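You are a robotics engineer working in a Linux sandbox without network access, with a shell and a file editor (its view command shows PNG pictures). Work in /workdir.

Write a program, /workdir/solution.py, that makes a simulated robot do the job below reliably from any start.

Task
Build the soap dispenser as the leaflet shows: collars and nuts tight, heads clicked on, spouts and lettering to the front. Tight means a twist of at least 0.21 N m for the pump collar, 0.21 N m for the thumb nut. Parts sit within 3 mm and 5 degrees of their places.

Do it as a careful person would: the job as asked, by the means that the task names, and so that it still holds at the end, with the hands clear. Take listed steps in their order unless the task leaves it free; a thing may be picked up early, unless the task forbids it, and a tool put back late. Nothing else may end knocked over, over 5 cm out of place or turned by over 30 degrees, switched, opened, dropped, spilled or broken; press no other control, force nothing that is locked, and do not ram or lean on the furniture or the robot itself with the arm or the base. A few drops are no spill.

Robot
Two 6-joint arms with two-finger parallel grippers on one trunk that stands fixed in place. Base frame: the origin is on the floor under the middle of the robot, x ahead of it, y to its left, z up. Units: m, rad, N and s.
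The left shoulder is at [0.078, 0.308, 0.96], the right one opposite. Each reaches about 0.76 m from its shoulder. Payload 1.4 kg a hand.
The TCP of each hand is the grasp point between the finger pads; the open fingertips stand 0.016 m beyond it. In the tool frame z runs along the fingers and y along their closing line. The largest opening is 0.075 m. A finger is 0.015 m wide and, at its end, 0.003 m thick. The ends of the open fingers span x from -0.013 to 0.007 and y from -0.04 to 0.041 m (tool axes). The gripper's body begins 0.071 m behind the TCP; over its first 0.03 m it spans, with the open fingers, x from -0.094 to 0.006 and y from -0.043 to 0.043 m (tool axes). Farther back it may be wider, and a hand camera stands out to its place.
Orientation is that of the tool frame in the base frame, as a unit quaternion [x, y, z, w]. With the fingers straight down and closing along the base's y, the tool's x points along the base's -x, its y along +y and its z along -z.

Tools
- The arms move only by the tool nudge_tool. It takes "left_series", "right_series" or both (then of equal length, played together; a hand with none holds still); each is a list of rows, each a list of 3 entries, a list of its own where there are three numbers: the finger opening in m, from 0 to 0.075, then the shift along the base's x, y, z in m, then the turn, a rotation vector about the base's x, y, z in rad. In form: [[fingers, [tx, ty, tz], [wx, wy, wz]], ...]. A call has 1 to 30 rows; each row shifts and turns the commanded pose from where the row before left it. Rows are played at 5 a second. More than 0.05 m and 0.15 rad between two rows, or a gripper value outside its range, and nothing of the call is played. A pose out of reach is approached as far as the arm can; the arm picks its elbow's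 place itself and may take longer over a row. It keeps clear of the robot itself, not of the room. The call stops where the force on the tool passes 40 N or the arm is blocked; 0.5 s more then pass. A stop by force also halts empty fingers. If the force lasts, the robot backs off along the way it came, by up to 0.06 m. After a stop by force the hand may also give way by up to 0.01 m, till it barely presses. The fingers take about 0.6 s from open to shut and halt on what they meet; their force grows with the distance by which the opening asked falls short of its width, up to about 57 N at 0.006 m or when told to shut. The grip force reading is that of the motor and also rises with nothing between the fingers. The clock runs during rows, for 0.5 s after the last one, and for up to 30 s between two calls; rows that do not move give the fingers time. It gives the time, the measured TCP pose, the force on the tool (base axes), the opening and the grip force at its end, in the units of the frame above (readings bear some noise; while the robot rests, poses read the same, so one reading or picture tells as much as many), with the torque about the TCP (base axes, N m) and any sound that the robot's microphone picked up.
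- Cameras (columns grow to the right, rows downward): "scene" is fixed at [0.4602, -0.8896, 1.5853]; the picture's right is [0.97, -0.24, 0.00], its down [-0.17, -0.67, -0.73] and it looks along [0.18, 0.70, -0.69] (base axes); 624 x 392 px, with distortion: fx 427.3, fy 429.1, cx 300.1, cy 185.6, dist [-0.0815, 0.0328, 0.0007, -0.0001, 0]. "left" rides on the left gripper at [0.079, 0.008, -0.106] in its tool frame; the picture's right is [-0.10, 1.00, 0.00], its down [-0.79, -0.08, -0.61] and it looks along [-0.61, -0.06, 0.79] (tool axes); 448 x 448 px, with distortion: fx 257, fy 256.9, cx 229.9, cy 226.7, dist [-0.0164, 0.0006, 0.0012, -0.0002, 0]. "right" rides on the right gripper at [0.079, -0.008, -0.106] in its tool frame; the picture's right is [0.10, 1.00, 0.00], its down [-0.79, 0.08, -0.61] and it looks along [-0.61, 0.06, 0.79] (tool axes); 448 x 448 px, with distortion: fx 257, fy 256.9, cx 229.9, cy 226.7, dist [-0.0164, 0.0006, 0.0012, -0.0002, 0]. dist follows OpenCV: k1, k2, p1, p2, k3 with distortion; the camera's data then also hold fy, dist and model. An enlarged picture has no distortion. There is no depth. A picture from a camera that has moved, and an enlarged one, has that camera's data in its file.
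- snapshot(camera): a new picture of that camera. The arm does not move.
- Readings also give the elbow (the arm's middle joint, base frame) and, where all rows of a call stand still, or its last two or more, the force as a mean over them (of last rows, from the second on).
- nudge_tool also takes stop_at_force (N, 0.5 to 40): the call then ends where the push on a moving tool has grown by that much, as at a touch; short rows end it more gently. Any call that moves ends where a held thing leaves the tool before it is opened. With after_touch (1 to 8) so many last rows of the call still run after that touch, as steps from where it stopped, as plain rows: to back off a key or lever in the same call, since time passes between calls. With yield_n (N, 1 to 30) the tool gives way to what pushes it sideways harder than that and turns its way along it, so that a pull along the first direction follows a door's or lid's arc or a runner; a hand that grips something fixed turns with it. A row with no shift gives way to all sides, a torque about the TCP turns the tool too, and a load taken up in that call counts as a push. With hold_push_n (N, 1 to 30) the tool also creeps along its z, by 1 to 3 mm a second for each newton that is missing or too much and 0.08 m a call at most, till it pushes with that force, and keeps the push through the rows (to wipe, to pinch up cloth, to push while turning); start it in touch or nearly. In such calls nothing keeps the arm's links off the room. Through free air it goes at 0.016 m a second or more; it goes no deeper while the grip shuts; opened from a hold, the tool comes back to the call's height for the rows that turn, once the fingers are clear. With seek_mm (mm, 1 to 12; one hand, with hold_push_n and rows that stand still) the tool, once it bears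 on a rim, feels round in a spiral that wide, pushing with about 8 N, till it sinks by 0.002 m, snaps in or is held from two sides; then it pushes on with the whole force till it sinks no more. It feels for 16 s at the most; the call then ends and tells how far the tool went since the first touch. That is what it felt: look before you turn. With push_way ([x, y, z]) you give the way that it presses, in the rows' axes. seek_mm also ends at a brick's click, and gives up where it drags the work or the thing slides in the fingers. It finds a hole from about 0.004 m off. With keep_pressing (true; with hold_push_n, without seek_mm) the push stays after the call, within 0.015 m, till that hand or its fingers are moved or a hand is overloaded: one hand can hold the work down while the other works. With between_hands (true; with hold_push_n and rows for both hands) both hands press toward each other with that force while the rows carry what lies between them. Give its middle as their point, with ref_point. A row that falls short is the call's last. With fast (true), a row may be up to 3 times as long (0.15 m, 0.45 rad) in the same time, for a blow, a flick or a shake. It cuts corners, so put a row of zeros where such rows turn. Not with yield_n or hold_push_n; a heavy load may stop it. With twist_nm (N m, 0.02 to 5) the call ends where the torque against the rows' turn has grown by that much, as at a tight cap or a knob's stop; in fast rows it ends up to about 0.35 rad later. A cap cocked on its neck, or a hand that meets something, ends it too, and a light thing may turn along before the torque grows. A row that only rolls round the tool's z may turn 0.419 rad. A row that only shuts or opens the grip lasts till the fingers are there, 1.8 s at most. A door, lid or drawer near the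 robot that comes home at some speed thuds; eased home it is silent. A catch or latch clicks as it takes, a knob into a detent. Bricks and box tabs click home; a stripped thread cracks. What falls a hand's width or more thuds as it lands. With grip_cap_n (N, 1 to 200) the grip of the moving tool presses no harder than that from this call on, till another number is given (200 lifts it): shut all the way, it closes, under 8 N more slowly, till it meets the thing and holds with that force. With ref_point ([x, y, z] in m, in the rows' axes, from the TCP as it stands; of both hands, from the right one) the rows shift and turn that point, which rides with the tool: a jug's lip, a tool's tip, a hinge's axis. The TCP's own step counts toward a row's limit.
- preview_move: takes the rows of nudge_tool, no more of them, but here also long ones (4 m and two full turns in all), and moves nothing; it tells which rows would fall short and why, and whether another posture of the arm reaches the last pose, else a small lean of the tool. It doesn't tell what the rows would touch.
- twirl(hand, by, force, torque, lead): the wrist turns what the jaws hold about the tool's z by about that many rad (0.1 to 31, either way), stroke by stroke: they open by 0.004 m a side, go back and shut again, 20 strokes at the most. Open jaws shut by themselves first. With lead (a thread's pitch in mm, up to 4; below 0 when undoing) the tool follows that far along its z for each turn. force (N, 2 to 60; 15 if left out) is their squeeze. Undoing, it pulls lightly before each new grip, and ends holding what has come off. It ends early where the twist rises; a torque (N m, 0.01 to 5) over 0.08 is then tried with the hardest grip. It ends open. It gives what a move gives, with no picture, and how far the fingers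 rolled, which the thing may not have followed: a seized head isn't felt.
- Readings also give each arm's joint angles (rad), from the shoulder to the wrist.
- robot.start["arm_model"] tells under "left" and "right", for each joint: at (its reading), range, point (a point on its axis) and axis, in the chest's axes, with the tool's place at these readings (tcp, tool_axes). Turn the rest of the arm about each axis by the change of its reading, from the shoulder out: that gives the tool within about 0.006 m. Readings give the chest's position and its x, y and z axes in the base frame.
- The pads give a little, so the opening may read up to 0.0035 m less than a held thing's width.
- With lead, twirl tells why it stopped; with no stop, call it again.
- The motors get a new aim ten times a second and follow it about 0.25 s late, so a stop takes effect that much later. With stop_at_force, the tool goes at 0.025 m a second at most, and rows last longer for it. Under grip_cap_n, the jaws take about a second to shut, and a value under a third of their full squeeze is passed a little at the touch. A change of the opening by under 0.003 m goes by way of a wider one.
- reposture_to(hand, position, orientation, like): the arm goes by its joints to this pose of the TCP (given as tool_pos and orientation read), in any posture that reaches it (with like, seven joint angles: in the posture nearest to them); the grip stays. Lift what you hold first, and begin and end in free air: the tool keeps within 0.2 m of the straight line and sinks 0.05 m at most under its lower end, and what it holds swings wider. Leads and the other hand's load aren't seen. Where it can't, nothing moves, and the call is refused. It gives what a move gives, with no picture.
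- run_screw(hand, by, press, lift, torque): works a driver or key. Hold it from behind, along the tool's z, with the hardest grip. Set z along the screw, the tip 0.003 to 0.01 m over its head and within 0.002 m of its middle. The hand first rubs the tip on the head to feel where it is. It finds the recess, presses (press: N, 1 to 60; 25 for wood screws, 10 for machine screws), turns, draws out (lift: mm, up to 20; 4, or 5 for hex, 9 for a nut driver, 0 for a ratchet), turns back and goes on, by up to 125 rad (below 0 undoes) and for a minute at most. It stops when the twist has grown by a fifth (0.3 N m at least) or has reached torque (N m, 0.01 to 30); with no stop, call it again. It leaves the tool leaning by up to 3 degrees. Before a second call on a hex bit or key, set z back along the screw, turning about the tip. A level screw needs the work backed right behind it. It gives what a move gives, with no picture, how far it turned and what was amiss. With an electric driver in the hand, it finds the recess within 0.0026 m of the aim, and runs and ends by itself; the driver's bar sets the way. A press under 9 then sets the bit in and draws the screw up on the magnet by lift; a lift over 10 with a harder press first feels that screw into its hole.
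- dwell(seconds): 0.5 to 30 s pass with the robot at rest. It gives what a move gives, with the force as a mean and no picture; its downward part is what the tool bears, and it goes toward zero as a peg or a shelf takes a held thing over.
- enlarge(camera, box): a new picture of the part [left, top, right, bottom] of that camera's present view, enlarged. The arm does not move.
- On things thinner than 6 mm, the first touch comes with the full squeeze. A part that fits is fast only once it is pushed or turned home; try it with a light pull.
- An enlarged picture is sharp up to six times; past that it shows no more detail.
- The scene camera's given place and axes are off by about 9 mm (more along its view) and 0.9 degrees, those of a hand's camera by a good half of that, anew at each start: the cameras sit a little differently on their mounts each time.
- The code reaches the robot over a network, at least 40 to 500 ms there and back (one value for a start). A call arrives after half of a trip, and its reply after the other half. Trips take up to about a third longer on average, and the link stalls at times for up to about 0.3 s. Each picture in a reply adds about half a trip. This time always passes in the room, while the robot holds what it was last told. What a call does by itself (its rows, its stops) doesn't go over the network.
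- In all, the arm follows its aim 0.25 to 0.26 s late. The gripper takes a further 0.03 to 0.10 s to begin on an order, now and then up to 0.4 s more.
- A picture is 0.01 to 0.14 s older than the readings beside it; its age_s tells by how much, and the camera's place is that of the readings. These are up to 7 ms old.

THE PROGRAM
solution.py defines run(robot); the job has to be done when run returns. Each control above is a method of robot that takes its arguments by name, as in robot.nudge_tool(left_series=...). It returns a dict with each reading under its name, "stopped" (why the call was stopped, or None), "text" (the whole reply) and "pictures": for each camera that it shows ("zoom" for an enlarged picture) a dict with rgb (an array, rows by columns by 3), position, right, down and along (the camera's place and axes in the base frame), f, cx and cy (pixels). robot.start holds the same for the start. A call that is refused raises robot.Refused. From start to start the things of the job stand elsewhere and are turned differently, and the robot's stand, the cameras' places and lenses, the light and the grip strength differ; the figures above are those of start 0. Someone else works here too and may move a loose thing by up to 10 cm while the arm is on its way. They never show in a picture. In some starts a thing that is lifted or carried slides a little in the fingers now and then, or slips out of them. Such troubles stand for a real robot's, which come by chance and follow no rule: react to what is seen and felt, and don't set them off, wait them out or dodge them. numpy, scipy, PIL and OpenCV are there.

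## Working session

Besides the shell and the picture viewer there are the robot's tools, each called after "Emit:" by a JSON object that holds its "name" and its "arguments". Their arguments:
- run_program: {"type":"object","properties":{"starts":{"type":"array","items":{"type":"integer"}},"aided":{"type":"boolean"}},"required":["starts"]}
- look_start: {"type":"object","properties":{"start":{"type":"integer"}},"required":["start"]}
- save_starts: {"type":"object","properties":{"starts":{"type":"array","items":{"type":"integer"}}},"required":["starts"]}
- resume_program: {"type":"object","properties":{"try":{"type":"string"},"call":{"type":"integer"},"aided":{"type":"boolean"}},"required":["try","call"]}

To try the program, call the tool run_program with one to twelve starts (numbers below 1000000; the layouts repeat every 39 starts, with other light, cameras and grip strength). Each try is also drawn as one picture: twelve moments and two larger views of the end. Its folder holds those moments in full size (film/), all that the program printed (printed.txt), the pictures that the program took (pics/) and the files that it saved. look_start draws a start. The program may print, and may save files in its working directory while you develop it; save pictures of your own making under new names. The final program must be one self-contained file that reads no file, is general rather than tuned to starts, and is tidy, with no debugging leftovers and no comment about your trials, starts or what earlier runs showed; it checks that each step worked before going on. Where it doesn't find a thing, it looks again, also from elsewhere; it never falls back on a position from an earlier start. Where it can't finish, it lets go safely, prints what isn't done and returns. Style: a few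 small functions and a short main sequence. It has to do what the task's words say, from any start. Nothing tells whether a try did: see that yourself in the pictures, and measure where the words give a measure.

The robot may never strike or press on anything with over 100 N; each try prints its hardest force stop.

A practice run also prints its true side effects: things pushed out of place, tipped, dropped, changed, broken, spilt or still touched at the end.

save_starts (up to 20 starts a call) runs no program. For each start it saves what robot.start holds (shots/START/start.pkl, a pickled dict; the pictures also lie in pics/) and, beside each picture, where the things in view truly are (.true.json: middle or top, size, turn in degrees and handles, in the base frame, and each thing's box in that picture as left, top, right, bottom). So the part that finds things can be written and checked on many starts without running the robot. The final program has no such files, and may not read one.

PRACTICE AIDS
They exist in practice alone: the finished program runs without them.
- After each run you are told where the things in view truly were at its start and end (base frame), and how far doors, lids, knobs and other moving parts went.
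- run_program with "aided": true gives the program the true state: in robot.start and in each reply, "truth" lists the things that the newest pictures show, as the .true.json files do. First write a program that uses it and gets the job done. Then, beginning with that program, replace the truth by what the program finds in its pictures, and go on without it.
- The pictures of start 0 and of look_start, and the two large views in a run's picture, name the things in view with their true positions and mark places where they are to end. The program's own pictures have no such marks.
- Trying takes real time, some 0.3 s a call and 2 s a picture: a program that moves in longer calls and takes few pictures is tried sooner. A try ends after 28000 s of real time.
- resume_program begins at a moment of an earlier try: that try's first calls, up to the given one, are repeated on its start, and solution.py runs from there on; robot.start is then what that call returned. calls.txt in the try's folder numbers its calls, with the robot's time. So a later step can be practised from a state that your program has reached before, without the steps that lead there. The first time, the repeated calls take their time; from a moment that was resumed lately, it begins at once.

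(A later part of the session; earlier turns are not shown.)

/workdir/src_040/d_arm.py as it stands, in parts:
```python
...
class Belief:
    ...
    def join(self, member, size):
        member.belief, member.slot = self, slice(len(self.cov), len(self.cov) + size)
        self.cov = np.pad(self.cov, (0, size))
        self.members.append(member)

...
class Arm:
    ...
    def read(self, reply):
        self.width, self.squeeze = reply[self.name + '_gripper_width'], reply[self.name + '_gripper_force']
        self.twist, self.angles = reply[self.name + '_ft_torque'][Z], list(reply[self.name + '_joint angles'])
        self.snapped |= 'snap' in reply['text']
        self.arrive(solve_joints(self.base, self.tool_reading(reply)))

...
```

```bash
cd /workdir; cat src/i_screw.py src/j_clear.py src/z_main.py; cat dev/wrap.py | head -150
```

```text
# ---------------------------------------------------------------- threads and catches

LIGHT_GRIP = 10     # N; it slips before a thread can suffer
TIGHT = .4          # N m beyond the joints' friction


def stroke_poses(cell, arm, thing, pitch):
    """The tool poses, clockwise about a round part's axis, through which a hand can turn it."""
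    grip = thing.shape.grips[0]
    point = apply(thing.pose() @ grip.tool, PINCH)
    yaws = np.arctan2(*(point - arm.base)[1::-1]) + np.arange(100, -101, -10) * DEG
    tools = np.array([hand_at(point, yaw, pitch) @ shift(-PINCH) for yaw in yaws])
    free = (arm.slack(tools) > .18) & (clearance(hand_balls(grip.width + .014), tools, obstacles(cell, thing)) > -.003)
    return tools[11 - np.cumprod(free[10::-1]).sum():10 + np.cumprod(free[10:]).sum()]


def stroke(arm, tools, drop, press, pace):
    """Turns what the fingers hold through these poses, pressing on it as it drops."""
    tools = np.array([shift(-depth * UP) for depth in np.linspace(0, drop, len(tools))]) @ tools
    arm.follow(solve_joints(arm.base, tools[1:]), pace, lead=arm.pushing(-press * UP), fast=pace > 1)


def take_hold(arm, thing, force):
    arm.grip(0, force)
    if not -.004 < arm.width - thing.shape.grips[0].width < .002:
        raise Trouble(f'the fingers have missed the {thing.name}')


def gauge(cell, arm, thing, seat, height, spread=.7):
    """Measures how high a part sits on its thread, given about how high it should."""
    for more in 1, 4:
        thing.put(seat.parent, seat.local @ shift(height * UP), doubt(.15 * more, spread * more, .3 * more ** 2))
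        cell.bracket.loosen(doubt(1, .05, .05, .3) * more)
        if {thing} < watch_seat(cell, [arm], thing, seat):
            return seat.height(thing)
    raise Lost(thing)


def swing_back(cell, arm, thing, pitch, share, height):
    """Lets go of a part, turns the hand back to a share of its stroke and gauges the part; gives the stroke from there."""
    seat = cell.seats[thing]
    arm.relax(thing.shape.grips[0].width + .014)
    thing.local = seat.local @ shift(height * UP)
    tools, before = stroke_poses(cell, arm, thing, pitch), centre(thing)
    if len(tools) < 4:
        raise Trouble(f'the hand has no room to turn the {thing.name}')
    now, goal = np.argmin([np.linalg.norm(gap(arm.pose(), tool)[3:]) for tool in tools]), int(share * len(tools))
    arm.sweep(tools[np.linspace(now, goal, abs(goal - now) + 1, dtype=int)], pace=2.2, fast=True)
    gauge(cell, arm, thing, seat, height)
    tools = shift(centre(thing) - before) @ tools[goal:]
    arm.trim(tools[0], PINCH, CLOSE * [5, 5, 1.6, 3, 3, 5], tries=3)
    return tools


def tighten(arm, thing, friction):
    """Turns a part on in small steps with the hardest grip; tells whether that took the twist of a tight one."""
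    take_hold(arm, thing, 200)
    step = shift(centre(thing)) @ turn(Z, -3 * DEG) @ shift(-centre(thing))
    for count in range(18):
        arm.send([solve_joints(arm.base, step @ arm.command)] * 2)
        if arm.twist > friction + TIGHT or (count > 4 and arm.twist < friction + .08):
            break
    return arm.twist > friction + TIGHT


def screw_down(cell, thing, seat):
    """Runs a part down its thread stroke by stroke and tightens it."""
    arm, pitch = max(itertools.product(cell.arms, np.array([15, 22, 30, 38]) * DEG),
                     key=lambda way: len(stroke_poses(cell, way[0], thing, way[1])) - 15 * way[1])
    tools, width = stroke_poses(cell, arm, thing, pitch), thing.shape.grips[0].width
    if len(tools) < 4:
        raise Trouble(f'no hand can turn the {thing.name}')
    reach_around(cell, arm, thing, Grip(inv(thing.pose()) @ tools[len(tools) // 2], width))
    drop, left, heights, twists, tight = seat.lead * (len(tools) - 1) / 36, seat.height(thing), [], [.1], False
    for _ in range(int(left / drop * 1.5) + 12):
        tools = swing_back(cell, arm, thing, pitch, 0, left)
        heights.append(max(seat.height(thing), 0))
        tools, left = tools[:max(int(heights[-1] / seat.lead * 36) + 4, 6)], max(heights[-1] - drop, 0)
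        take_hold(arm, thing, LIGHT_GRIP)
        stroke(arm, tools, heights[-1] - left, 1.5, 1.5)
        twists.append(arm.twist)
        if left < .5 * MM or (len(heights) > 4 and heights[-5] - heights[-1] < drop):
            swing_back(cell, arm, thing, pitch, .4, left)
            if tight := tighten(arm, thing, np.clip(np.median(twists), .08, .25)):
                break
    arm.relax(width + .014)
    height = gauge(cell, arm, thing, seat, seat.height(thing))
    arm.slide(backed_off(arm.pose(), .06))
    if not tight or height > .0018:
        raise Trouble(f'the {thing.name} is not tight, {height / MM:.0f} mm above its seat')


# ---------------------------------------------------------------- bringing the bracket within reach of both hands

TRAIL = .26     # a bracket dragged by one post trails like a cart with wheels this far behind it


def best_spot(cell):
    """Where the bracket is best built on (x, y, yaw): between the mats, near the table's edge, facing the robot."""
    x, y, _ = cell.site()[:3, 3]
    return np.array([max(x - .215, .39), np.clip(-.02, y + .275, y + .31), 0])


def misplacement(spots, best):
    """Below 1 where the bracket stands well enough."""
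    off = spots - best
    off[..., 2] = wrap(off[..., 2])
    return abs(off / [.05, .045, 18 * DEG]).max(-1)


def spot_of(thing):
    return np.r_[thing.pose()[:2, 3], heading(thing.pose())]


def dragged(spots, post, way, length):
    """Where the bracket ends if a post is drawn along a line, at the angle way to the line from the other post."""
    outward = spots[..., 2] + np.sign(post) * np.pi / 2
    left = 2 * np.arctan(np.tan(way / 2) * np.exp(-length / TRAIL))
    place = (spots[..., 0] + 1j * spots[..., 1] + abs(post) * np.exp(1j * outward)
             + np.exp(1j * (outward + way)) * (length - abs(post) * np.exp(-1j * left)))
    return np.stack([place.real, place.imag, spots[..., 2] + way - left], -1)


def floor_plan(cell):
    """A function that tells how much room the bracket has at spots."""
    grid = np.moveaxis(np.mgrid[.1:.9:.004, -.5:.5:.004, :1], 0, -1)[:, :, 0] + UP * (TABLE + .004)
    room = np.min([thing.shape.distance(apply(inv(thing.pose()), grid))
                   for thing in cell.known(cell.bracket) if not thing.parent], 0)
    local = apply(inv(cell.site()), grid)
    room = np.min([room, cell.fence.distance(local + .1 * UP), local[..., X] + .31], 0)
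    rim = np.add.outer([-.043, .031], 1j * np.linspace(-.137, .137, 8)).ravel()

    def room_at(spots):
        points = spots[..., :1] + 1j * spots[..., 1:2] + rim * np.exp(1j * spots[..., 2:])
        cells = (np.stack([points.real, points.imag], -1) - grid[0, 0, :2]) / .004 + .5
        rows, columns = np.moveaxis(np.clip(cells.astype(int), 0, np.array(room.shape) - 1), -1, 0)
        return room[rows, columns].min(-1)
    return room_at


def plan_drags(cell, first_drags):
    """Of the first drags (post, way, length) that a hand can make, the one that starts the shortest series."""
    room_at, best, spots, firsts, costs = floor_plan(cell), best_spot(cell), spot_of(cell.bracket)[None], None, np.zeros(1)
    drags = np.array(np.meshgrid(np.array(POSTS) * MM, np.arange(-120, 121, 15) * DEG, np.arange(.02, .17, .02), indexing='ij'))
    margin = min(room_at(spots)[0] - .004, .008)
    for _ in range(9):
        ends = dragged(spots[:, None, None, None], *drags)
        post = ends[..., :2] + drags[0, ..., None] * np.stack([-np.sin(ends[..., 2]), np.cos(ends[..., 2])], -1)
        reach = np.min([np.linalg.norm(post - arm.base[:2], axis=-1) for arm in cell.arms], 0)
        room = np.minimum.accumulate(room_at(ends), -1)
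        free = (room > margin) & (np.maximum.accumulate(reach, -1) < .68)
        parents, *which = np.nonzero(free if firsts is not None else free & first_drags(drags, ends[0], free[0]))
        if not len(parents):
            break
        spots, made = ends[(parents, *which)], drags[(slice(None), *which)].T
        firsts = made if firsts is None else firsts[parents]
        costs = costs[parents] + np.maximum(.025 - room[(parents, *which)], 0) * 15 + abs(made[:, 1]) ** 4 / 100
        off = misplacement(spots, best)
        if off.min() < .6:
            return firsts[np.where(off < .6, costs + off, np.inf).argmin()]
        order = np.argsort(costs + abs(wrap(spots[:, 2])) / .6 + np.linalg.norm(spots[:, :2] - best[:2], axis=1) / .12)
        kept = order[np.sort(np.unique((spots[order] // [.015, .015, .1]) @ [1, 1e3, 1e6], return_index=True)[1])[:250]]
        spots, firsts, costs = spots[kept], firsts[kept], costs[kept]
    raise Trouble('there is no room to turn the bracket round')


def post_shift(bracket, post, way, length):
    return length * (bracket.pose() @ turn(Z, np.sign(post) * np.pi / 2 + way))[:3, X]


def drag_costs(cell, drags):
    """The cost of each drag (rows) with each arm and grip (columns)."""
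    bracket = cell.bracket
    tools, start = np.array([grip.tool for grip in bracket.shape.grips]), bracket.pose()
    poses = np.array([start] + [shift(post_shift(bracket, *drag)) @ start for drag in drags])
    costs = grip_costs(cell, bracket, bracket.shape.grips, poses, 0)
    costs = costs[0] + costs[1:]
    for row, drag, (x, y, yaw) in zip(costs, drags, dragged(spot_of(bracket), *drags.T)):
        end = inv(shift(x, y, TABLE) @ turn(Z, yaw)) @ shift(post_shift(bracket, *drag)) @ start
        fits = (tools[:, Y, 3] * drag[0] > 0) & (clearance(hand_balls(.024), end @ tools, [(bracket.shape, np.eye(4))]) > 0)
        row[~np.tile(fits, 2)] = np.inf
    return costs


def drag(cell, post, way, length):
    bracket = cell.bracket
    side, index = divmod(drag_costs(cell, np.array([[post, way, length]])).argmin(), len(bracket.shape.grips))
    arm, grip = cell.arms[side], bracket.shape.grips[index]
    reach_around(cell, arm, bracket, grip)
    arm.grip(0, 20)
    start, step, pull = arm.pose(), post_shift(bracket, post, way, length), 3 + 3 * abs(np.cos(way))
    drawn = lambda: unit(step) @ (arm.pose() - start)[:3, 3]
    try:
        for _ in range(4):
            arm.slide(shift(step) @ start, pace=.25, lead=arm.pushing(pull * unit(step)))
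            if length - drawn() < .008:
                break
            pull = min(pull + (length - drawn()) / .008, 11)
    finally:
        x, y, yaw = dragged(spot_of(bracket), post, way, drawn())
        bracket.put(None, shift(x, y, TABLE) @ turn(Z, yaw), doubt(5, .5, .2, 7), apply(arm.pose(), PINCH))
    let_go(cell, arm, grip.width + .012, .1)
    view_from(cell, arm, centre(bracket), .33, 0, 20)
    see(cell, arm, bracket, doubt(2, .2, .1, 1))


def park(cell, thing, region=lambda places: True):
    """Puts a thing out of the way, upright if it can stand, a refill beside the left mat; tells whether there was room."""
    aside = lambda places: (apply(inv(cell.site()), places)[:, Y] > .55) | (thing not in cell.refills)
    places = free_places(cell, thing, lambda places: region(places) & aside(places))
    if len(places):
        set_down(cell, *bring(cell, thing, places[places[:, Z, Z] > places[:, Z, Z].max() - .1], LIFT))
    return len(places) > 0


def clear_way(cell, thing, goals, rise):
    """Puts aside the loose things that keep the hands from a part or from its goal poses."""
    ends = np.array([centre(thing), goals[0, :3, 3]])
    away = lambda places: np.linalg.norm(places[..., None, :2] - ends[:, :2], axis=-1).min(-1)

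    def cost(ignored):
        grips, start = first_grips(cell, thing, ignored)
        return (start + np.minimum(grip_costs(cell, thing, grips, goals, rise, ignored).min(0), 12)).min()

    for _ in range(3):
        near = [other for other in cell.known(thing, cell.bracket, *cell.mats) if not other.parent and away(centre(other)) < .24]
        if not near or (now := cost([])) < 6 or now <= cost(near) + 5:
            return
        other = max(near, key=lambda other: (cost([each for each in near if each is not other]), -away(centre(other))))
        if not park(cell, other, lambda places: away(places) > max(away(centre(other)) + .05, .17)):
            return


def hook_behind(thing, yaw, pitch, roll, depth):
    """The tool pose in which the shut fingers slant over a round part and reach so deep down behind it."""
    beyond = np.ptp(thing.shape.points[:, Y]) / 2 + .003 + depth * np.tan(pitch + 10 * DEG)
    tip = apply(thing.pose(), (thing.shape.points[:, Z].max() - depth) * UP) + beyond * turn(Z, yaw)[:3, X]
    return hand_at(tip, yaw, pitch) @ turn(Z, roll) @ shift(-FINGERTIP)


def rake(cell, thing):
    """Draws a low, round part that no grip reaches out of its nook."""
    if thing not in cell.collars + cell.nuts or first_grips(cell, thing)[1].min() < 12:
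        return
    draws = list(itertools.product(np.arange(-60, 61, 10) * DEG, (.045, .065, .085)))
    hooks = list(itertools.product(np.arange(36, 65, 4) * DEG, (np.pi / 2, -np.pi / 2), (.004, .008)))
    steps = np.array([shift(-length * turn(Z, yaw)[:3, X]) for yaw, length in draws])
    tools, bodies = np.array([[hook_behind(thing, yaw, *hook) for hook in hooks] for yaw, _ in draws]), obstacles(cell, thing)
    poses = tools, shift(.006 * UP) @ tools, steps[:, None] @ tools
    costs = (grip_costs(cell, thing, thing.shape.grips, steps @ thing.pose(), LIFT).min(1)[:, None]
             + sum(crowding(way.reshape(-1, 4, 4), 0, bodies) for way in poses).reshape(tools.shape[:2])
             - 750 * np.array(hooks)[:, 2] + [pose_costs(arm, *poses) for arm in cell.arms])
    side, draw, hook = np.unravel_index(costs.argmin(), costs.shape)
    if not np.isfinite(costs.min()):
        return
    arm, step, tool = cell.arms[side], steps[draw], inv(thing.pose()) @ poses[1][draw, hook]
    take_turn(cell, arm)
    arm.grip(0, LIGHT_GRIP)
    go(cell, arm, thing.pose() @ tool @ shift(0, 0, -.06))
    see(cell, arm, thing, doubt(2, .2, .2, 2))
    arm.slide(thing.pose() @ tool, pace=.2)
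    arm.trim(thing.pose() @ tool, FINGERTIP, 4 * CLOSE, tries=3)
    arm.sink(.005, 1)
    arm.slide(step @ arm.pose(), pace=.15, lead=arm.pushing(unit(step[:3, 3]) - UP))
    thing.put(None, step @ thing.pose(), doubt(8, .4, .3, 20))
    arm.slide(backed_off(arm.pose(), .04))
    arm.opening = WIDEST
    view_from(cell, arm, centre(thing), .22, 0, 20)
    see(cell, arm, thing, doubt(2, .2, .2, 2))


def make_room(cell):
    """Clears the refills from around the bracket and drags it to where both hands can work on it."""
    bracket, placed = cell.bracket, lambda: misplacement(spot_of(cell.bracket), best_spot(cell)) < 1
    for refill in sorted(cell.refills, key=lambda refill: -centre(refill)[Y]):
        near = bracket.shape.distance(apply(inv(bracket.pose()), centre(refill))) < .13
        x, y, _ = apply(inv(cell.site()), centre(refill))
        if not refill.parent and x < .06 and y < .49 and (near or not placed()):
            clear_way(cell, refill, refill.pose()[None], LIFT)
            park(cell, refill)

    def first_drags(drags, ends, free):
        free = free.copy()
        free[free] = drag_costs(cell, drags[:, free].T).min(1) < 25
        return free

    for _ in range(14):
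        if placed():
            return
        drag(cell, *plan_drags(cell, first_drags))
    raise Trouble('the bracket does not come round')


# ---------------------------------------------------------------- the job

def install(cell, thing):
    seat = cell.seats[thing]
    if not seat.holds(thing):
        goals, rise = seat.pose() @ thing.shape.turns, seat.clear + .018
        if thing.parent not in cell.arms:
            clear_way(cell, thing, goals, rise)
        if not thing.parent:
            rake(cell, thing)
        arm, goal = bring(cell, thing, goals, rise)
        thing.local = thing.local @ inv(goal) @ seat.pose()
        push_home(cell, enter(cell, arm, seat), seat)
    if not seat.holds(thing):
        raise Trouble(f'the {thing.name} is not in its seat')
    if seat.lead:
        screw_down(cell, thing, seat)


def withdraw(cell, arm):
    """Takes a hand out of whatever it was doing; it keeps only a part that it carries."""
    arm.settle()
    if not arm.held:
        arm.grip(max(arm.opening, arm.width + .012))
    for _ in range(6):
        step = shift(.03 * UP) @ arm.pose() if arm.held else backed_off(arm.pose(), .03)
        if clearance(laden_balls(arm), arm.pose()[None], bodies_of(cell.known(arm.held))) > .02 or arm.slack(step) < 0:
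            break
        arm.slide(step)
    arm.settle()


def check_bracket(cell):
    """Measures the bracket from afar, as it may have been pushed; tells whether it is seen."""
    cell.bracket.loosen(doubt(8, .2, .1, 5))
    return any(view_from(cell, arm, centre(cell.bracket), .36, 0, 20) and cell.look(arm, cell.bracket, margin=.04, least=.24)[0]
               for arm in sorted(cell.arms, key=lambda arm: arm.held is not None))


def lose(cell, thing):
    cell.missing[thing] = np.minimum(centre(thing), [np.inf, np.inf, TABLE + .07])
    thing.forget()
    if thing is cell.bracket and any(refill.parent is thing for refill in cell.refills):
        thing.shape.core = thing.shape.core[abs(thing.shape.core[:, Y]) > .097]


def find_again(cell, thing):
    place = cell.missing[thing]
    arms = sorted(cell.arms, key=lambda arm: (arm.held is not None, np.linalg.norm(place - arm.base)))
    if not any(search_near(cell, arm, thing, place, .12) for arm in arms):
        comb(cell, [thing], table_lookouts(cell, place), on_table(cell))
    del cell.missing[thing]


def recover(cell, suspects, wanted, keep):
    """Frees the hands after a step went wrong, and finds again what has slipped from them or may have moved."""
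    for arm in cell.arms:
        withdraw(cell, arm)
        if arm.held and arm.width < EMPTY:
            lose(cell, arm.held)
            arm.held = None
    for thing in filter(None, suspects):
        if thing.parent in cell.arms:
            thing.put(thing.parent, thing.parent.first_hold, IN_HAND, PINCH)
        elif thing.placed() and thing is not cell.bracket:
            lose(cell, thing)
    if cell.bracket.placed() and not check_bracket(cell):
        lose(cell, cell.bracket)
    for thing in sorted(cell.missing, key=lambda thing: thing is not cell.bracket):
        find_again(cell, thing)
    for arm in cell.arms:
        if arm.held and not (keep and arm.held in wanted):
            park(cell, arm.held)
    if wanted and cell.bar.parent is not cell.bracket and misplacement(spot_of(cell.bracket), best_spot(cell)) > 1.3:
        make_room(cell)


def persist(cell, step, *things):
    """Does a step, and after trouble recovers and goes on with it from where things then are."""
    trouble, stands = None, all(thing.shape.rests[0][Z, Z] > .9 for thing in things)
    for count in range(8):
        try:
            if trouble:
                suspects = [getattr(trouble, 'thing', None), *(thing for thing in things if not thing.parent)]
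                recover(cell, suspects, things, keep=count % 2 or not stands)
            return step(cell, *things)
        except cell.troubles as problem:
            trouble = problem
    raise trouble


def clear_hands(cell):
    for arm in cell.arms:
        with contextlib.suppress(*cell.troubles):
            withdraw(cell, arm)
            if arm.held and arm.width > EMPTY:
                set_down(cell, arm, *arm.source)
        with contextlib.suppress(*cell.troubles):
            go(cell, arm, home(arm))


def run(robot):
    cell = Cell(robot)
    parts = list(cell.seats)
    try:
        persist(cell, survey)
        persist(cell, make_room)
        while parts:
            persist(cell, install, parts[0])
            del parts[0]
    except cell.troubles as trouble:
        print(f'Stopped, as {trouble}. Not done:', ', '.join(part.name for part in parts))
    clear_hands(cell)


# ================================================================ development wrapper
import pickle, time, os, traceback, zlib, base64, io
np.set_printoptions(precision=1, suppress=True, linewidth=220)
DEV = dict(t=0., n=0, pic=0, fits=[], truth={}, log=[], t0=time.time())
def say(*a):
    DEV['log'].append('%6.1f c%d ' % (DEV['t'], DEV['n']) + ' '.join(str(x) for x in a))
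    with open('log.txt', 'a') as f: f.write(DEV['log'][-1] + '\n')
class Spy:
    def __init__(s, robot): s.r, s.start, s.Refused = robot, robot.start, robot.Refused
    def __getattr__(s, name):
        def call(**k):
            r = getattr(s.r, name)(**k); DEV['n'] += 1; DEV['t'] = r.get('time', DEV['t']); DEV['last'] = r; DEV['tool'] = name
            if r.get('pictures'): DEV['pic'] = DEV['n']; DEV['picture'] = r['pictures'].get('zoom'); DEV['now'] = r.get('truth', [])
            if r.get('stopped'): say('STOPPED', r['stopped'])
            for line in r['text'].split('\n'):
                if line.split(':')[0].split('_')[0] not in ('time', 'left', 'right', 'chest position', 'chest axes') and name != 'enlarge' and line.strip() and 'joints allow' not in line and 'stops so far' not in line: say('   >', line[:260])
            return r
        return call
def fmt(T): return '(%.1f %.1f %.1f | %.1f %.1f %.1f)' % (*T[:3, 3] * 1e3, *log6(T)[3:] / DEG)
def fmt6(d): return '(%.2f %.2f %.2f | %.2f %.2f %.2f)' % (*d[:3] * 1e3, *d[3:] / DEG)
def overlay(view, shape, T, good=True):
    if not hasattr(view, 'dbg'): view.dbg = np.clip(255 * (view.smooth[..., ::-1] / 255) ** .75, 0, 255).astype(np.uint8); view.no = DEV['pic']
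    o = Outline(view, shape, T, 3)
    if len(o.points):
        for u, w in zip(o.project(T)[0], o.match(T, 1.2)[1]):
            x, y = np.round(u).astype(int); view.dbg[y, x] = ((0, 255, 0) if w > .15 else (255, 0, 255)) if good else (0, 0, 255)
    cv2.imwrite('v%04d.jpg' % view.no, view.dbg[::-1, ::-1], [cv2.IMWRITE_JPEG_QUALITY, 88, cv2.IMWRITE_JPEG_SAMPLING_FACTOR, cv2.IMWRITE_JPEG_SAMPLING_FACTOR_444] if hasattr(cv2, 'IMWRITE_JPEG_SAMPLING_FACTOR') else [])
_best_fit = best_fit
def best_fit(view, shape, expected, cov, count=3):
    DEV['fit'] = f = _best_fit(view, shape, expected, cov, count); DEV['exp'] = expected, cov; return f
def tell(f): return 'none' if f is None else 'sc %.2f tint %.2f n %d sur %.1f' % (f.score, f.tint, f.count, f.surprise)
def truth_miss(thing):
    c = centre(thing); key = thing.name.split()[-1 if thing.name[-1].isalpha() else 0]
    ts = [t for t in DEV.get('now', []) if key in t['name']]
    if not ts: return ''
    t = min(ts, key=lambda t: np.linalg.norm(c - t['centre'])); return 'truth %s tilt %s' % ((c - t['centre']) * 1e3, t['tilt'])
_measure = Cell.measure
def measure(s, view, arm, thing, *a):
    DEV['fit'] = None; t = time.process_time(); good = _measure(s, view, arm, thing, *a); f = DEV['fit']; e, cov = DEV['exp']
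    overlay(view, thing.shape, f.pose if f and f.score else e, good)
    DEV['fits'].append(dict(pic=view.no, name=thing.name, exp=e, cov=cov, pose=f and f.pose, good=good, screens=[(DEV['names'].get(id(a)), b, c) for a, b, c in view.screens[:-4] + [view.screens[-2], view.screens[-1]]], widths=[s.other(arm).width, arm.width]))
    say(' fit', arm.name[0], thing.name, 'OK' if good else 'BAD', tell(f), 'moved', fmt6(log6(inv(e) @ s.belief.expect(arm.eye_on(thing), thing)[0])), truth_miss(thing), '%.1fs' % (time.process_time() - t))
    return good
Cell.measure = measure
_discover = Cell.discover
def discover(s, view, arm, thing, *a, **k):
    t = time.process_time(); f = _discover(s, view, arm, thing, *a, **k)
    if f: s.hang_screens(view, arm, thing); overlay(view, thing.shape, f.pose)
    say(' discover', arm.name[0], thing.name, tell(f), fmt(arm.camera.pose() @ f.pose) if f else '', truth_miss(thing) if f else '', '%.1fs' % (time.process_time() - t)); return f
Cell.discover = discover
_fingers = Cell.measure_fingers
def measure_fingers(s, arm):
    good = _fingers(s, arm); say(' fingers', arm.name, good, tell(DEV['fit']), fmt6(gap(arm.mount, arm.camera.local))); return good
Cell.measure_fingers = measure_fingers
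_send = Arm.send
def send(s, *a, **k):
    r = _send(s, *a, **k); DEV.setdefault('moves', []).append(dict(n=DEV['n'], arm=s.name, q=s.q, lag=solve_joints(s.base, s.command) - s.q, sag=s.sag, way=s.way, width=s.width, squeeze=s.squeeze, force=r[s.name + '_force'], torque=r[s.name + '_ft_torque'], held=s.held and s.held.name)); return r
Arm.send = send
def checkpoint(cell, tag, **extra):
    state = dict(cov=cell.belief.cov, members=[], extra=extra, call=DEV['n'], tag=tag)
    ms = cell.belief.members
    for m in ms:
        state['members'].append({k: (('member', ms.index(v)) if isinstance(v, (Thing, Arm)) else v) for k, v in vars(m).items() if k not in ('robot', 'belief', 'shape', 'lens', 'slot') and type(v).__name__ not in ('Seat', 'Grip')})
    state['lens'] = [{k: (None if k == 'rgb' else v) for k, v in a.lens.items()} for a in cell.arms]
    pickle.dump(state, open('cp_%04d.pkl' % DEV['n'], 'wb')); say('CHECKPOINT', tag)
def restore(robot, blob):
    state = pickle.loads(zlib.decompress(base64.b85decode(blob))); robot.start = dict(robot.start, pictures={n: dict(l, rgb=np.ones((448, 448, 3))) for n, l in zip(('left', 'right'), state['lens'])})
    cell = Cell(robot); ms = cell.belief.members; DEV['n'] = state['call']
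    if len(ms) > len(state['members']): ms = [m for m in ms if m.name != 'close-up']
    ids = np.concatenate([np.arange(m.slot.start, m.slot.stop) for m in ms]); cell.belief.cov[np.ix_(ids, ids)] = state['cov']
    for m, d in zip(ms, state['members']):
        for k, v in d.items(): setattr(m, k, ms[v[1]] if isinstance(v, tuple) and v[0] == 'member' else v)
    return cell, state
def traced(name, show=lambda *a, **k: ''):
    f = globals()[name]
    def g(*a, **k):
        say(name, *[x.name for x in a if hasattr(x, 'name')], show(*a, **k))
        try: return f(*a, **k)
        except Trouble as e:
            if not hasattr(e, 'told'): e.told = 1; say('TROUBLE in', name, e)
            raise
    globals()[name] = g
real_run = run
def run(robot):
    robot = Spy(robot); cell = None
    try:
        cell, state = restore(robot, STATE) if STATE and robot.start.get('time', 0) > 1 else (Cell(robot), None)
        DEV['names'] = {id(m.shape): m.name for m in cell.belief.members if getattr(m, 'shape', None)}
        dev_main(cell, state)
    except Exception:
        say(traceback.format_exc()); print(traceback.format_exc()[-300:])
    finally:
        pickle.dump(DEV['fits'], open('fits.pkl', 'wb'))
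        pickle.dump(DEV.get('moves'), open('moves.pkl', 'wb'))
        if cell: checkpoint(cell, 'end')
        print('t %.0f calls %d real %.0f' % (DEV['t'], DEV['n'], time.time() - DEV['t0']))
```

```bash
cd /workdir; cat dev/m7.py; cat dev/build.py; cat dev/ed.py; cat dev/l.sh; nproc
```

```text
for n in ('rake','recover','withdraw','park','make_room','check_bracket','lose','find_again'): traced(n)
_slid=has_slid
def has_slid(cell,view,arm):
    r=_slid(cell,view,arm)
    if r: say('SLID',arm.held.name)
    return r
_settle=Arm.settle
def settle(s):
    n=DEV['n']; a=s.pose(); _settle(s); say('settle',s.name,DEV.get('tool'),fmt6(gap(a,s.pose())))
Arm.settle=settle
_recover=recover
def recover(*a,**k):
    try: return _recover(*a,**k)
    except Trouble as e: say('FAILED recover :',e); print('c%d recover: %s'%(DEV['n'],e)); raise
_drag=drag
def drag(cell,*a):
    want=dragged(spot_of(cell.bracket),*a); say('DRAG',np.array(a)*[1e3,1/DEG,1e3]); _drag(cell,*a); say('DRAGGED',spot_of(cell.bracket)*[1e3,1e3,1/DEG],'wanted',want*[1e3,1e3,1/DEG])
_persist=persist
def persist(cell,step,*things):
    tag=things[0].name if things else step.__name__.replace('g','make_room') if step.__name__=='g' else step.__name__
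    if tag in DEV['done']: return
    def logged(*a):
        try: return step(*a)
        except Trouble as e: say('FAILED',tag,':',e); print('c%d %s: %s'%(DEV['n'],tag,str(e)[:90])); raise
        except Exception as e: say('FAILED',tag,traceback.format_exc()); print('c%d %s: EXC %r'%(DEV['n'],tag,e)); raise Trouble(repr(e))
    _persist(cell,logged,*things); DEV['done'].append(tag); checkpoint(cell,tag,done=list(DEV['done']))
def dev_main(cell,state):
    global Cell
    DEV['done']=list(state['extra'].get('done',['survey'])) if state else []
    if state: cell.mats[0].shape=left_mat_shape()
    Cell=lambda robot:cell; real_run(None)
import sys,glob,zlib,base64
# build.py main.py [checkpoint]  -> dev solution ;  build.py final
src=''.join(open(f).read() for f in sorted(glob.glob('/workdir/src/[a-z]_*.py')))
if sys.argv[1]!='final':
    st=base64.b85encode(zlib.compress(open(sys.argv[2],'rb').read())).decode() if len(sys.argv)>2 else ''
    src+=open('/workdir/dev/wrap.py').read()+open('/workdir/dev/tr2.py').read()+open(sys.argv[1]).read()+'\nSTATE = %r\n'%st
compile(src,'solution.py','exec'); open('/workdir/solution.py','w').write(src); print(src.count('\n'),'lines')
def sub(p,*pairs):
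    p=p if p[0]=='/' else '/workdir/src/'+p; s=open(p).read()
    for a,b in zip(pairs[::2],pairs[1::2]):
        if isinstance(a,tuple): i=s.index(a[0]); a=s[i:s.index(a[1],i) if a[1] else None]
        assert s.count(a)==1,(s.count(a),a); s=s.replace(a,b)
    open(p,'w').write(s)
#!/bin/bash
# l.sh run from to [more excluded] : short log
/workdir/dev/lg.sh $1 $2 $3 "${4:-fit }|settle|withdraw|trim 0" 140 | sed -E "s/ sd \[[^]]*\]//; s/ T \[.*//; s/ true .*//"
2
```

```bash
cd /workdir; ls runs | tail -14; f=$(find runs/040_start83 -name log.txt | head -1); echo $f; grep -n "TROUBLE" $f | head -12; n=$(grep -n "TROUBLE" $f | head -1 | cut -d: -f1); sed -n "$((n-32)),$((n+3))p" $f | cut -c1-170
```

```text
039_start38
039_start99
040_start59
040_start60
040_start61
040_start62
040_start64
040_start65
040_start67
040_start68
040_start72
040_start78
040_start79
040_start83
runs/040_start83/log.txt
279: 513.8 c289 TROUBLE in push_home the green plate is not where it should be
333: 584.7 c338 TROUBLE in push_home the green plate is not where it should be
387: 651.2 c382 TROUBLE in push_home the green plate is not where it should be
440: 717.1 c426 TROUBLE in push_home the green plate has come down beside its seat
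495: 778.7 c469 TROUBLE in push_home the green plate is not where it should be
562: 856.9 c525 TROUBLE in push_home the green plate is not where it should be
611: 917.4 c566 TROUBLE in push_home the green plate is not where it should be
659: 984.6 c611 TROUBLE in push_home the green plate has come down beside its seat
 473.2 c253   SEAT green plate True (-3.0 -1.8 26.9 | -0.0 0.0 -0.7) sd [1.1 0.3 0.8] 
 476.5 c255  fit r bracket OK sc 0.43 tint 0.85 n 809 sur 1.5 moved (-0.03 -0.18 0.24 | 0.09 -0.02 0.06)  0.2s
 476.5 c255  fit r purple plate BAD none moved (0.00 0.00 0.00 | 0.00 0.00 0.00)  0.0s
 476.5 c255  fit r green plate OK sc 0.39 tint 0.40 n 102 sur 3.8 moved (-0.69 0.26 0.75 | 0.15 0.45 0.18)  0.1s
 476.5 c256  fit l bracket OK sc 0.46 tint 0.80 n 544 sur 3.9 moved (-0.18 0.31 0.12 | 0.03 0.05 0.04)  0.2s
 476.5 c256  fit l purple plate OK sc 0.52 tint 1.00 n 57 sur 0.7 moved (0.00 0.01 0.19 | 0.03 -0.06 -0.19)  0.0s
 476.5 c256  fit l green plate OK sc 0.41 tint 0.89 n 290 sur 0.6 moved (0.05 -0.01 0.02 | -0.10 0.02 -0.11)  0.1s
 476.5 c256   SEAT green plate True (-0.1 1.0 19.7 | -0.3 0.3 -0.1) sd [0.3 0.2 0.2] 
 482.2 c259   trim 3 (3.07 -3.80 -4.74 | -0.63 -1.32 0.10) -> (0.13 -0.10 1.97 | 0.01 -0.83 0.28)
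 482.2 c260  fit l bracket OK sc 0.35 tint 0.81 n 545 sur 8.3 moved (0.76 -0.48 0.89 | -0.09 -0.05 -0.11)  0.2s
 482.2 c260  fit l purple plate OK sc 0.51 tint 1.00 n 58 sur 1.1 moved (-0.16 -0.12 0.22 | 0.02 -0.06 -0.05)  0.0s
 482.2 c260  fit l green plate OK sc 0.40 tint 0.89 n 279 sur 1.1 moved (0.06 -0.01 0.02 | -0.02 -0.09 -0.04)  0.1s
 482.2 c260   SEAT green plate True (-0.1 -0.2 12.4 | -0.2 0.5 -0.2) sd [0.4 0.2 0.3] 
 490.3 c265   trim 4 (4.41 -2.98 -3.47 | -0.78 -1.37 0.03) -> (0.23 -0.50 -2.30 | 0.06 -0.64 -0.19)
 490.3 c266  fit l bracket OK sc 0.44 tint 0.83 n 552 sur 3.2 moved (0.09 0.18 0.31 | 0.03 -0.02 0.04)  0.2s
 490.3 c266  fit l purple plate OK sc 0.52 tint 1.00 n 61 sur 0.3 moved (-0.04 -0.04 0.11 | -0.03 -0.05 -0.10)  0.0s
 490.3 c266  fit l green plate OK sc 0.39 tint 0.89 n 281 sur 0.5 moved (0.03 -0.00 -0.01 | -0.07 0.07 -0.08)  0.1s
 490.3 c266   SEAT green plate True (2.2 -1.8 16.9 | -0.9 -0.2 0.0) sd [0.4 0.2 0.3] 
 490.3 c266   trim 0 (-0.19 -0.06 -1.88 | 0.26 -0.54 -0.05) 
 503.0 c276   sink 10.9 4 True 10 moved (-3.28 1.57 -13.29 | 1.12 1.26 -0.10) F [-2.1, 2.6, 1.7] T [0.03, 0.01, -0.07]
 503.0 c276 push_home 
 513.8 c285   sink 8.6 2 False 9 moved (0.77 0.25 -5.24 | 0.07 0.23 0.15) F [-3.3, 2.5, 5.9] T [-0.08, 0.0, -0.03]
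 513.8 c286  fit r bracket OK sc 0.45 tint 0.87 n 621 sur 0.4 moved (0.13 -0.77 -0.09 | -0.01 -0.04 -0.01)  0.2s
 513.8 c286  fit r purple plate BAD none moved (0.00 0.00 0.00 | 0.00 0.00 0.00)  0.0s
 513.8 c286  fit r green plate BAD none moved (0.00 0.00 0.00 | 0.00 0.00 0.00)  0.0s
 513.8 c287  fit l bracket OK sc 0.44 tint 0.71 n 662 sur 5.2 moved (-1.29 0.05 -0.87 | -0.04 0.26 0.00)  0.1s
 513.8 c287  fit l purple plate OK sc 0.51 tint 1.00 n 59 sur 0.8 moved (0.13 0.09 -0.12 | -0.05 -0.02 -0.14)  0.0s
 513.8 c287  fit l green plate BAD sc 0.18 tint 0.80 n 136 sur 0.1 moved (0.00 0.00 0.00 | 0.00 0.00 0.00)  0.1s
 513.8 c287   SEAT green plate False (0.4 0.4 -0.7 | 0.1 1.1 0.1) sd [1.  0.2 0.8] 
 513.8 c288 SLID green plate
 513.8 c288  fit l green plate BAD sc 0.15 tint 0.08 n 468 sur 8.5 moved (0.00 0.00 0.00 | 0.00 0.00 0.00)  0.1s
 513.8 c289  fit l green plate BAD sc 0.14 tint 0.08 n 343 sur 4.4 moved (0.00 0.00 0.00 | 0.00 0.00 0.00)  0.1s
 513.8 c289 TROUBLE in push_home the green plate is not where it should be
 513.8 c289 FAILED green plate : the green plate is not where it should be
 513.8 c289 recover 
 513.8 c289 withdraw left 
```

```bash
cd /workdir; f=runs/040_start83/log.txt; sed -n "318,445p" $f | grep -v "purple\|settle\|withdraw" | cut -c1-125 | grep -A9 "sink\|push_home" | head -90; cat dev/tr2.py | head -60
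```

```text
 575.6 c327   sink 7.8 4 True 9 moved (-0.95 0.17 -8.44 | 0.53 0.60 -0.08) F [-2.4, 1.5, 2.2] T [0.06, 0.02, 0.03]
 575.6 c327 push_home 
 584.7 c334   sink 5.6 2 False 6 moved (-0.79 -0.90 -1.66 | -0.08 0.11 -0.24) F [-4.8, 3.4, 6.2] T [-0.04, -0.01, -0.01]
 584.7 c335  fit r bracket OK sc 0.37 tint 1.00 n 520 sur 2.3 moved (0.30 0.92 -0.38 | -0.02 0.03 -0.18)  0.3s
 584.7 c335  fit r green plate BAD none moved (0.00 0.00 0.00 | 0.00 0.00 0.00)  0.0s
 584.7 c336  fit l bracket OK sc 0.46 tint 0.76 n 660 sur 10.0 moved (-1.10 -2.38 -0.03 | -0.27 0.17 -0.00)  0.2s
 584.7 c336  fit l green plate BAD sc 0.19 tint 0.80 n 137 sur 0.2 moved (0.00 0.00 0.00 | 0.00 0.00 0.00)  0.1s
 584.7 c336   SEAT green plate False (0.6 -0.1 -0.7 | 0.2 -0.2 -0.0) sd [1.  0.2 0.8] 
 584.7 c337 SLID green plate
 584.7 c337  fit l green plate BAD sc 0.15 tint 0.00 n 471 sur 8.7 moved (0.00 0.00 0.00 | 0.00 0.00 0.00)  0.1s
 584.7 c338  fit l green plate BAD sc 0.18 tint 0.00 n 397 sur 20.4 moved (0.00 0.00 0.00 | 0.00 0.00 0.00)  0.1s
 584.7 c338 TROUBLE in push_home the green plate is not where it should be
 584.7 c338 FAILED green plate : the green plate is not where it should be
 584.7 c338 recover 
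 595.8 c344   grip 61.6 -> 61.8 0N
 596.8 c345 check_bracket 
 605.8 c348  fit r bracket OK sc 0.42 tint 0.96 n 1040 sur 1.3 moved (1.00 -1.35 0.59 | 0.12 -0.27 0.08)  0.2s
 605.8 c348 plan green plate left w43 z24 yaw -0 pitch 25 slack 0.25 -> yaw -1 pitch 21 slack 1.06 final 0.0s
 605.8 c348 enter left 
 614.3 c351  fit l green plate OK sc 0.40 tint 0.89 n 351 sur 2.4 moved (-0.63 0.08 0.22 | -0.32 0.14 -1.05)  0.1s
 614.3 c351 post_observer left 
--
 642.3 c371   sink 7.0 4 True 5 moved (-2.30 0.80 -8.02 | 0.56 0.82 -0.04) F [-2.0, 2.1, 2.2] T [0.03, 0.04, -0.06]
 642.3 c371 push_home 
 651.2 c378   sink 5.8 2 False 6 moved (-1.28 -1.15 -2.47 | 0.17 0.24 -0.31) F [-3.7, 4.1, 5.8] T [-0.16, 0.05, -0.05]
 651.2 c379  fit r bracket OK sc 0.39 tint 1.00 n 472 sur 2.0 moved (0.39 0.70 -0.36 | -0.03 -0.00 -0.11)  0.2s
 651.2 c379  fit r green plate BAD none moved (0.00 0.00 0.00 | 0.00 0.00 0.00)  0.0s
 651.2 c380  fit l bracket OK sc 0.45 tint 0.81 n 662 sur 10.5 moved (-2.21 -1.47 -0.89 | -0.15 0.34 -0.07)  0.2s
 651.2 c380  fit l green plate BAD sc 0.19 tint 0.80 n 136 sur 0.1 moved (0.00 0.00 0.00 | 0.00 0.00 0.00)  0.1s
 651.2 c380   SEAT green plate False (0.3 -0.6 -0.7 | 0.2 -0.4 -0.1) sd [1.  0.2 0.8] 
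 651.2 c381 SLID green plate
 651.2 c381  fit l green plate BAD sc 0.14 tint 0.08 n 468 sur 8.4 moved (0.00 0.00 0.00 | 0.00 0.00 0.00)  0.1s
 651.2 c382  fit l green plate BAD sc 0.17 tint 0.00 n 395 sur 19.6 moved (0.00 0.00 0.00 | 0.00 0.00 0.00)  0.1s
 651.2 c382 TROUBLE in push_home the green plate is not where it should be
 651.2 c382 FAILED green plate : the green plate is not where it should be
 651.2 c382 recover 
 662.1 c388   grip 73.8 -> 73.9 0N
 663.1 c389 check_bracket 
 671.2 c392  fit r bracket OK sc 0.43 tint 0.98 n 1029 sur 1.1 moved (1.13 -1.27 0.55 | 0.08 -0.25 0.09)  0.2s
 671.2 c392 plan green plate left w43 z24 yaw -1 pitch 25 slack 0.24 -> yaw -0 pitch 21 slack 1.06 final 0.0s
 671.2 c392 enter left 
 679.6 c395  fit l green plate OK sc 0.43 tint 0.89 n 351 sur 0.8 moved (-0.56 0.06 0.35 | -0.03 -0.37 -0.20)  0.1s
 679.6 c395 post_observer left 
--
 709.9 c417   sink 7.7 4 True 7 moved (-2.96 1.66 -12.01 | 0.99 1.23 0.00) F [-1.5, 2.1, -0.2] T [0.0, 0.01, -0.04]
 709.9 c417 push_home 
 717.1 c423   sink 6.7 2 False 6 moved (0.60 -0.14 -2.96 | -0.02 -0.01 -0.00) F [-3.9, 4.1, 7.0] T [-0.04, 0.06, 0.0]
 717.1 c424  fit r bracket OK sc 0.37 tint 1.00 n 632 sur 0.4 moved (0.80 0.38 0.13 | -0.00 -0.02 0.04)  0.2s
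 717.1 c424  fit r green plate BAD none moved (0.00 0.00 0.00 | 0.00 0.00 0.00)  0.0s
 717.1 c425  fit l bracket OK sc 0.45 tint 0.76 n 673 sur 8.7 moved (-1.92 -0.49 -1.06 | -0.04 0.30 -0.03)  0.2s
 717.1 c425  fit l green plate BAD sc 0.18 tint 0.80 n 136 sur 0.3 moved (0.00 0.00 0.00 | 0.00 0.00 0.00)  0.1s
 717.1 c425   SEAT green plate False (0.3 0.4 -0.3 | 1.1 0.5 0.0) sd [1.  0.2 0.8] 
 717.1 c426 SLID green plate
 717.1 c426  fit l green plate OK sc 0.31 tint 1.00 n 203 sur 11.6 moved (-8.86 -0.03 -14.38 | -0.28 4.30 0.11)  0.1s
 717.1 c426 TROUBLE in push_home the green plate has come down beside its seat
 717.1 c426 FAILED green plate : the green plate has come down beside its seat
 717.1 c426 recover 
for n in('calibrate','take_stock','comb','pick','set_down','enter','push_home','post_observer','let_go','start_thread','screw_down','click_on','drag','clear_gap'):
    if n in globals(): traced(n)
def truth_of(thing):
    key=thing.name.split()[-1 if thing.name[-1].isalpha() else 0]; c=centre(thing)
    ts=[t for t in DEV.get('now',[]) if key in t['name']]
    if not ts: return ''
    t=min(ts,key=lambda t:np.linalg.norm(c-t['centre'])); return 'true %s yaw %d tilt %d'%(np.array(t['centre'])*1e3,t['yaw'],t['tilt'])
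def ft(arm): return 'F %s T %s'%(DEV['last'].get(arm.name+'_force'),DEV['last'].get(arm.name+'_ft_torque'))
_plan=plan_move
def plan_move(cell,thing,goals,rise,*x,**k):
    t=time.process_time(); a,g,e,f=r=_plan(cell,thing,goals,rise,*x,**k); T=thing.pose()@g.tool; E=e@g.tool
    d=lambda T:'yaw %.0f pitch %.0f slack %.2f'%(heading(T@turn(Z,np.pi/2))/DEG-90,pitch_of(T)/DEG,a.slack(T))
    say('plan',thing.name,a.name,'w%.0f'%(g.width*1e3),'z%.0f'%(apply(g.tool,PINCH)[2]*1e3),d(T),'->',d(E),'final' if f else fmt(e),'%.1fs'%(time.process_time()-t)); return r
_trim=Arm.trim
def trim(s,target,tip,allowed,above=0,**k):
    n=DEV['n']; m0=s.miss(target,tip,above)[0]; ok=_trim(s,target,tip,allowed,above,**k); say('  trim',DEV['n']-n,fmt6(m0),'' if ok else '-> '+fmt6(s.miss(target,tip,above)[0])); return ok
Arm.trim=trim
_sink=Arm.sink
def sink(s,d,f,*x,**k):
    n=DEV['n']; a=s.pose()@shift(PINCH); ok=_sink(s,d,f,*x,**k); say('  sink %.1f'%(d*1e3),f,ok,DEV['n']-n,'moved',fmt6(gap(a,s.pose()@shift(PINCH))),ft(s)); return ok
Arm.sink=sink
_grip=Arm.grip
def grip(s,*a,**k):
    _grip(s,*a,**k); say('  grip %.1f -> %.1f %.0fN'%(s.opening*1e3,s.width*1e3,s.squeeze))
Arm.grip=grip
_watch=watch_seat
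def watch_seat(cell,arm,thing,seat,*x,**k):
    ok=_watch(cell,arm,thing,seat,*x,**k); c=cell.belief.expect(seat.parent,thing)[1]; say('  SEAT',thing.name,thing in ok and len(ok)>1,fmt(inv(seat.pose())@thing.pose()),'sd',np.sqrt(np.diag(c))[:3]*1e3,truth_of(thing)); return ok
_stroke=stroke
def stroke(arm,tools,drop,*a):
    _stroke(arm,tools,drop,*a); say('  stroke',arm.name,len(tools),'miss',fmt6(gap(arm.pose()@shift(PINCH),shift(-drop*UP)@tools[-1]@shift(PINCH))),ft(arm))
_tighten=tighten
def tighten(arm,thing,f):
    n=DEV['n']; a=arm.pose()@shift(PINCH); ok=_tighten(arm,thing,f); say('  TIGHTEN',ok,f,DEV['n']-n,fmt6(gap(a,arm.pose()@shift(PINCH))),ft(arm))
    if ok and DEV.get('strip'): DEV['strip'](arm,thing)
    return ok
```

```bash
cd /workdir; python3 - <<'E'
import glob,re,collections
# all BAD fits of an own-held thing with score>=.11 and small surprise, over runs 038-040: what happened next?
rows=[]
for f in sorted(glob.glob('runs/03[6-9]_*/log.txt')+glob.glob('runs/040_*/log.txt')):
    L=open(f).read().split('\n')
    for i,l in enumerate(L):
        m=re.search(r'c(\d+)  fit (\w) (.*) BAD sc ([\d.]+) tint ([\d.]+) n (\d+) sur ([\d.]+)',l)
        if m:
            c,a,name,sc,tint,n,sur=m.groups(); sc,tint,n,sur=float(sc),float(tint),int(n),float(sur)
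            import math
            merit=sc*(.4+.6*tint)*math.exp(-sur/120)
            if merit>.11 and tint>.4 and n>=25 and sur<8: rows.append((f.split('/')[1],c,a,name,sc,tint,n,sur))
print(len(rows)); print(collections.Counter(r[3].split()[0] if r[3][-1].isdigit() else r[3] for r in rows))
for r in rows:
    if 'plate' in r[3] and r[0].startswith('040_start83'): print(r)
E
```

```text
141
Counter({'insert': 70, 'collar': 19, 'head': 16, 'green plate': 11, 'nut': 8, 'bracket': 8, 'purple refill': 3, 'purple plate': 2, 'lock bar': 2, 'orange plate': 1, 'orange refill': 1})
('040_start83', '287', 'l', 'green plate', 0.18, 0.8, 136, 0.1)
('040_start83', '336', 'l', 'green plate', 0.19, 0.8, 137, 0.2)
('040_start83', '353', 'r', 'green plate', 0.2, 1.0, 35, 0.4)
('040_start83', '380', 'l', 'green plate', 0.19, 0.8, 136, 0.1)
('040_start83', '425', 'l', 'green plate', 0.18, 0.8, 136, 0.3)
('040_start83', '467', 'l', 'green plate', 0.2, 0.7, 136, 0.1)
('040_start83', '484', 'r', 'green plate', 0.33, 0.43, 30, 0.5)
('040_start83', '523', 'l', 'green plate', 0.19, 0.8, 136, 0.0)
('040_start83', '564', 'l', 'green plate', 0.19, 0.8, 136, 0.2)
('040_start83', '610', 'l', 'green plate', 0.18, 0.8, 136, 0.3)
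```

```bash
cd /workdir; python3 - <<'E'
import glob,re,collections,math
import numpy as np
out=[]
for f in sorted(glob.glob('runs/03[4-9]_*/log.txt')+glob.glob('runs/040_*/log.txt')):
    L=open(f).read().split('\n')
    for i,l in enumerate(L):
        m=re.search(r'c(\d+)  fit (\w) (.*) BAD sc ([\d.]+) tint ([\d.]+) n (\d+) sur ([\d.]+)',l)
        if m and 'SEAT '+m.group(3)+' False' in L[i+1]:
            c,a,name,sc,tint,n,sur=m.groups(); sc,tint,n,sur=float(sc),float(tint),int(n),float(sur)
            merit=sc*(.4+.6*tint)*math.exp(-sur/120)
            nxt=[x for x in L[i+2:i+5] if ' fit '+a+' '+name in x]
            if nxt: out.append('%s c%s %s m%.2f t%.2f n%d s%.1f -> %s'%(f.split('/')[1],c,name,merit,tint,n,sur,re.sub(r'.*(OK|BAD)',r'\1',nxt[0])[:82]))
print(len(out)); print('\n'.join(o for o in out if 'start83' not in o))
E
```

```text
19
035_start52 c1083 lock bar m0.03 t1.00 n1035 s323.4 -> OK sc 0.52 tint 0.93 n 671 sur 8.3 moved (-0.01 -0.38 -0.33 | -2.56 0.02 0.01) tru
035_start81 c215 orange plate m0.26 t0.89 n300 s67.7 -> OK sc 0.55 tint 0.89 n 382 sur 35.2 moved (-1.59 0.00 0.23 | 0.01 1.30 0.05) truth
035_start81 c224 orange plate m0.26 t0.94 n307 s80.0 -> OK sc 0.56 tint 0.89 n 383 sur 32.0 moved (-1.06 0.01 0.41 | -0.00 0.50 -0.03) tru
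035_start81 c379 orange plate m0.27 t0.89 n304 s69.6 -> OK sc 0.56 tint 0.83 n 383 sur 33.4 moved (-1.44 0.01 0.18 | -0.00 1.32 -0.02) tru
035_start81 c394 orange plate m0.32 t0.94 n307 s54.4 -> OK sc 0.56 tint 0.89 n 380 sur 24.3 moved (-0.84 0.01 0.35 | 0.01 0.13 0.02) truth
037_start21 c467 insert 1 m0.16 t0.88 n215 s10.6 -> OK sc 0.31 tint 0.89 n 190 sur 1.9 moved (-18.87 -10.33 0.69 | -5.10 9.13 0.61) tr
037_start24 c698 collar 1 m0.03 t0.73 n134 s4.1 -> OK sc 0.46 tint 1.00 n 208 sur 4.1 moved (2.72 1.89 -5.51 | 5.43 -5.83 -0.04) trut
037_start27 c962 lock bar m0.24 t0.00 n758 s2.6 -> BAD sc 0.55 tint 0.05 n 898 sur 2.5 moved (0.00 0.00 0.00 | 0.00 0.00 0.00) truth 
039_start29 c228 purple plate m0.11 t0.89 n266 s0.2 -> OK sc 0.59 tint 0.17 n 287 sur 7.2 moved (2.71 -0.01 13.74 | 0.12 3.36 0.24)  0.1s
039_start29 c236 purple plate m0.04 t0.17 n216 s0.1 -> OK sc 0.55 tint 0.28 n 277 sur 5.7 moved (4.71 0.15 -5.28 | 0.46 2.24 0.77)  0.1s
040_start60 c1230 nut 2 m0.01 t0.00 n266 s7.0 -> BAD sc 0.04 tint 0.00 n 374 sur 7.9 moved (0.00 0.00 0.00 | 0.00 0.00 0.00)  0.2s
```

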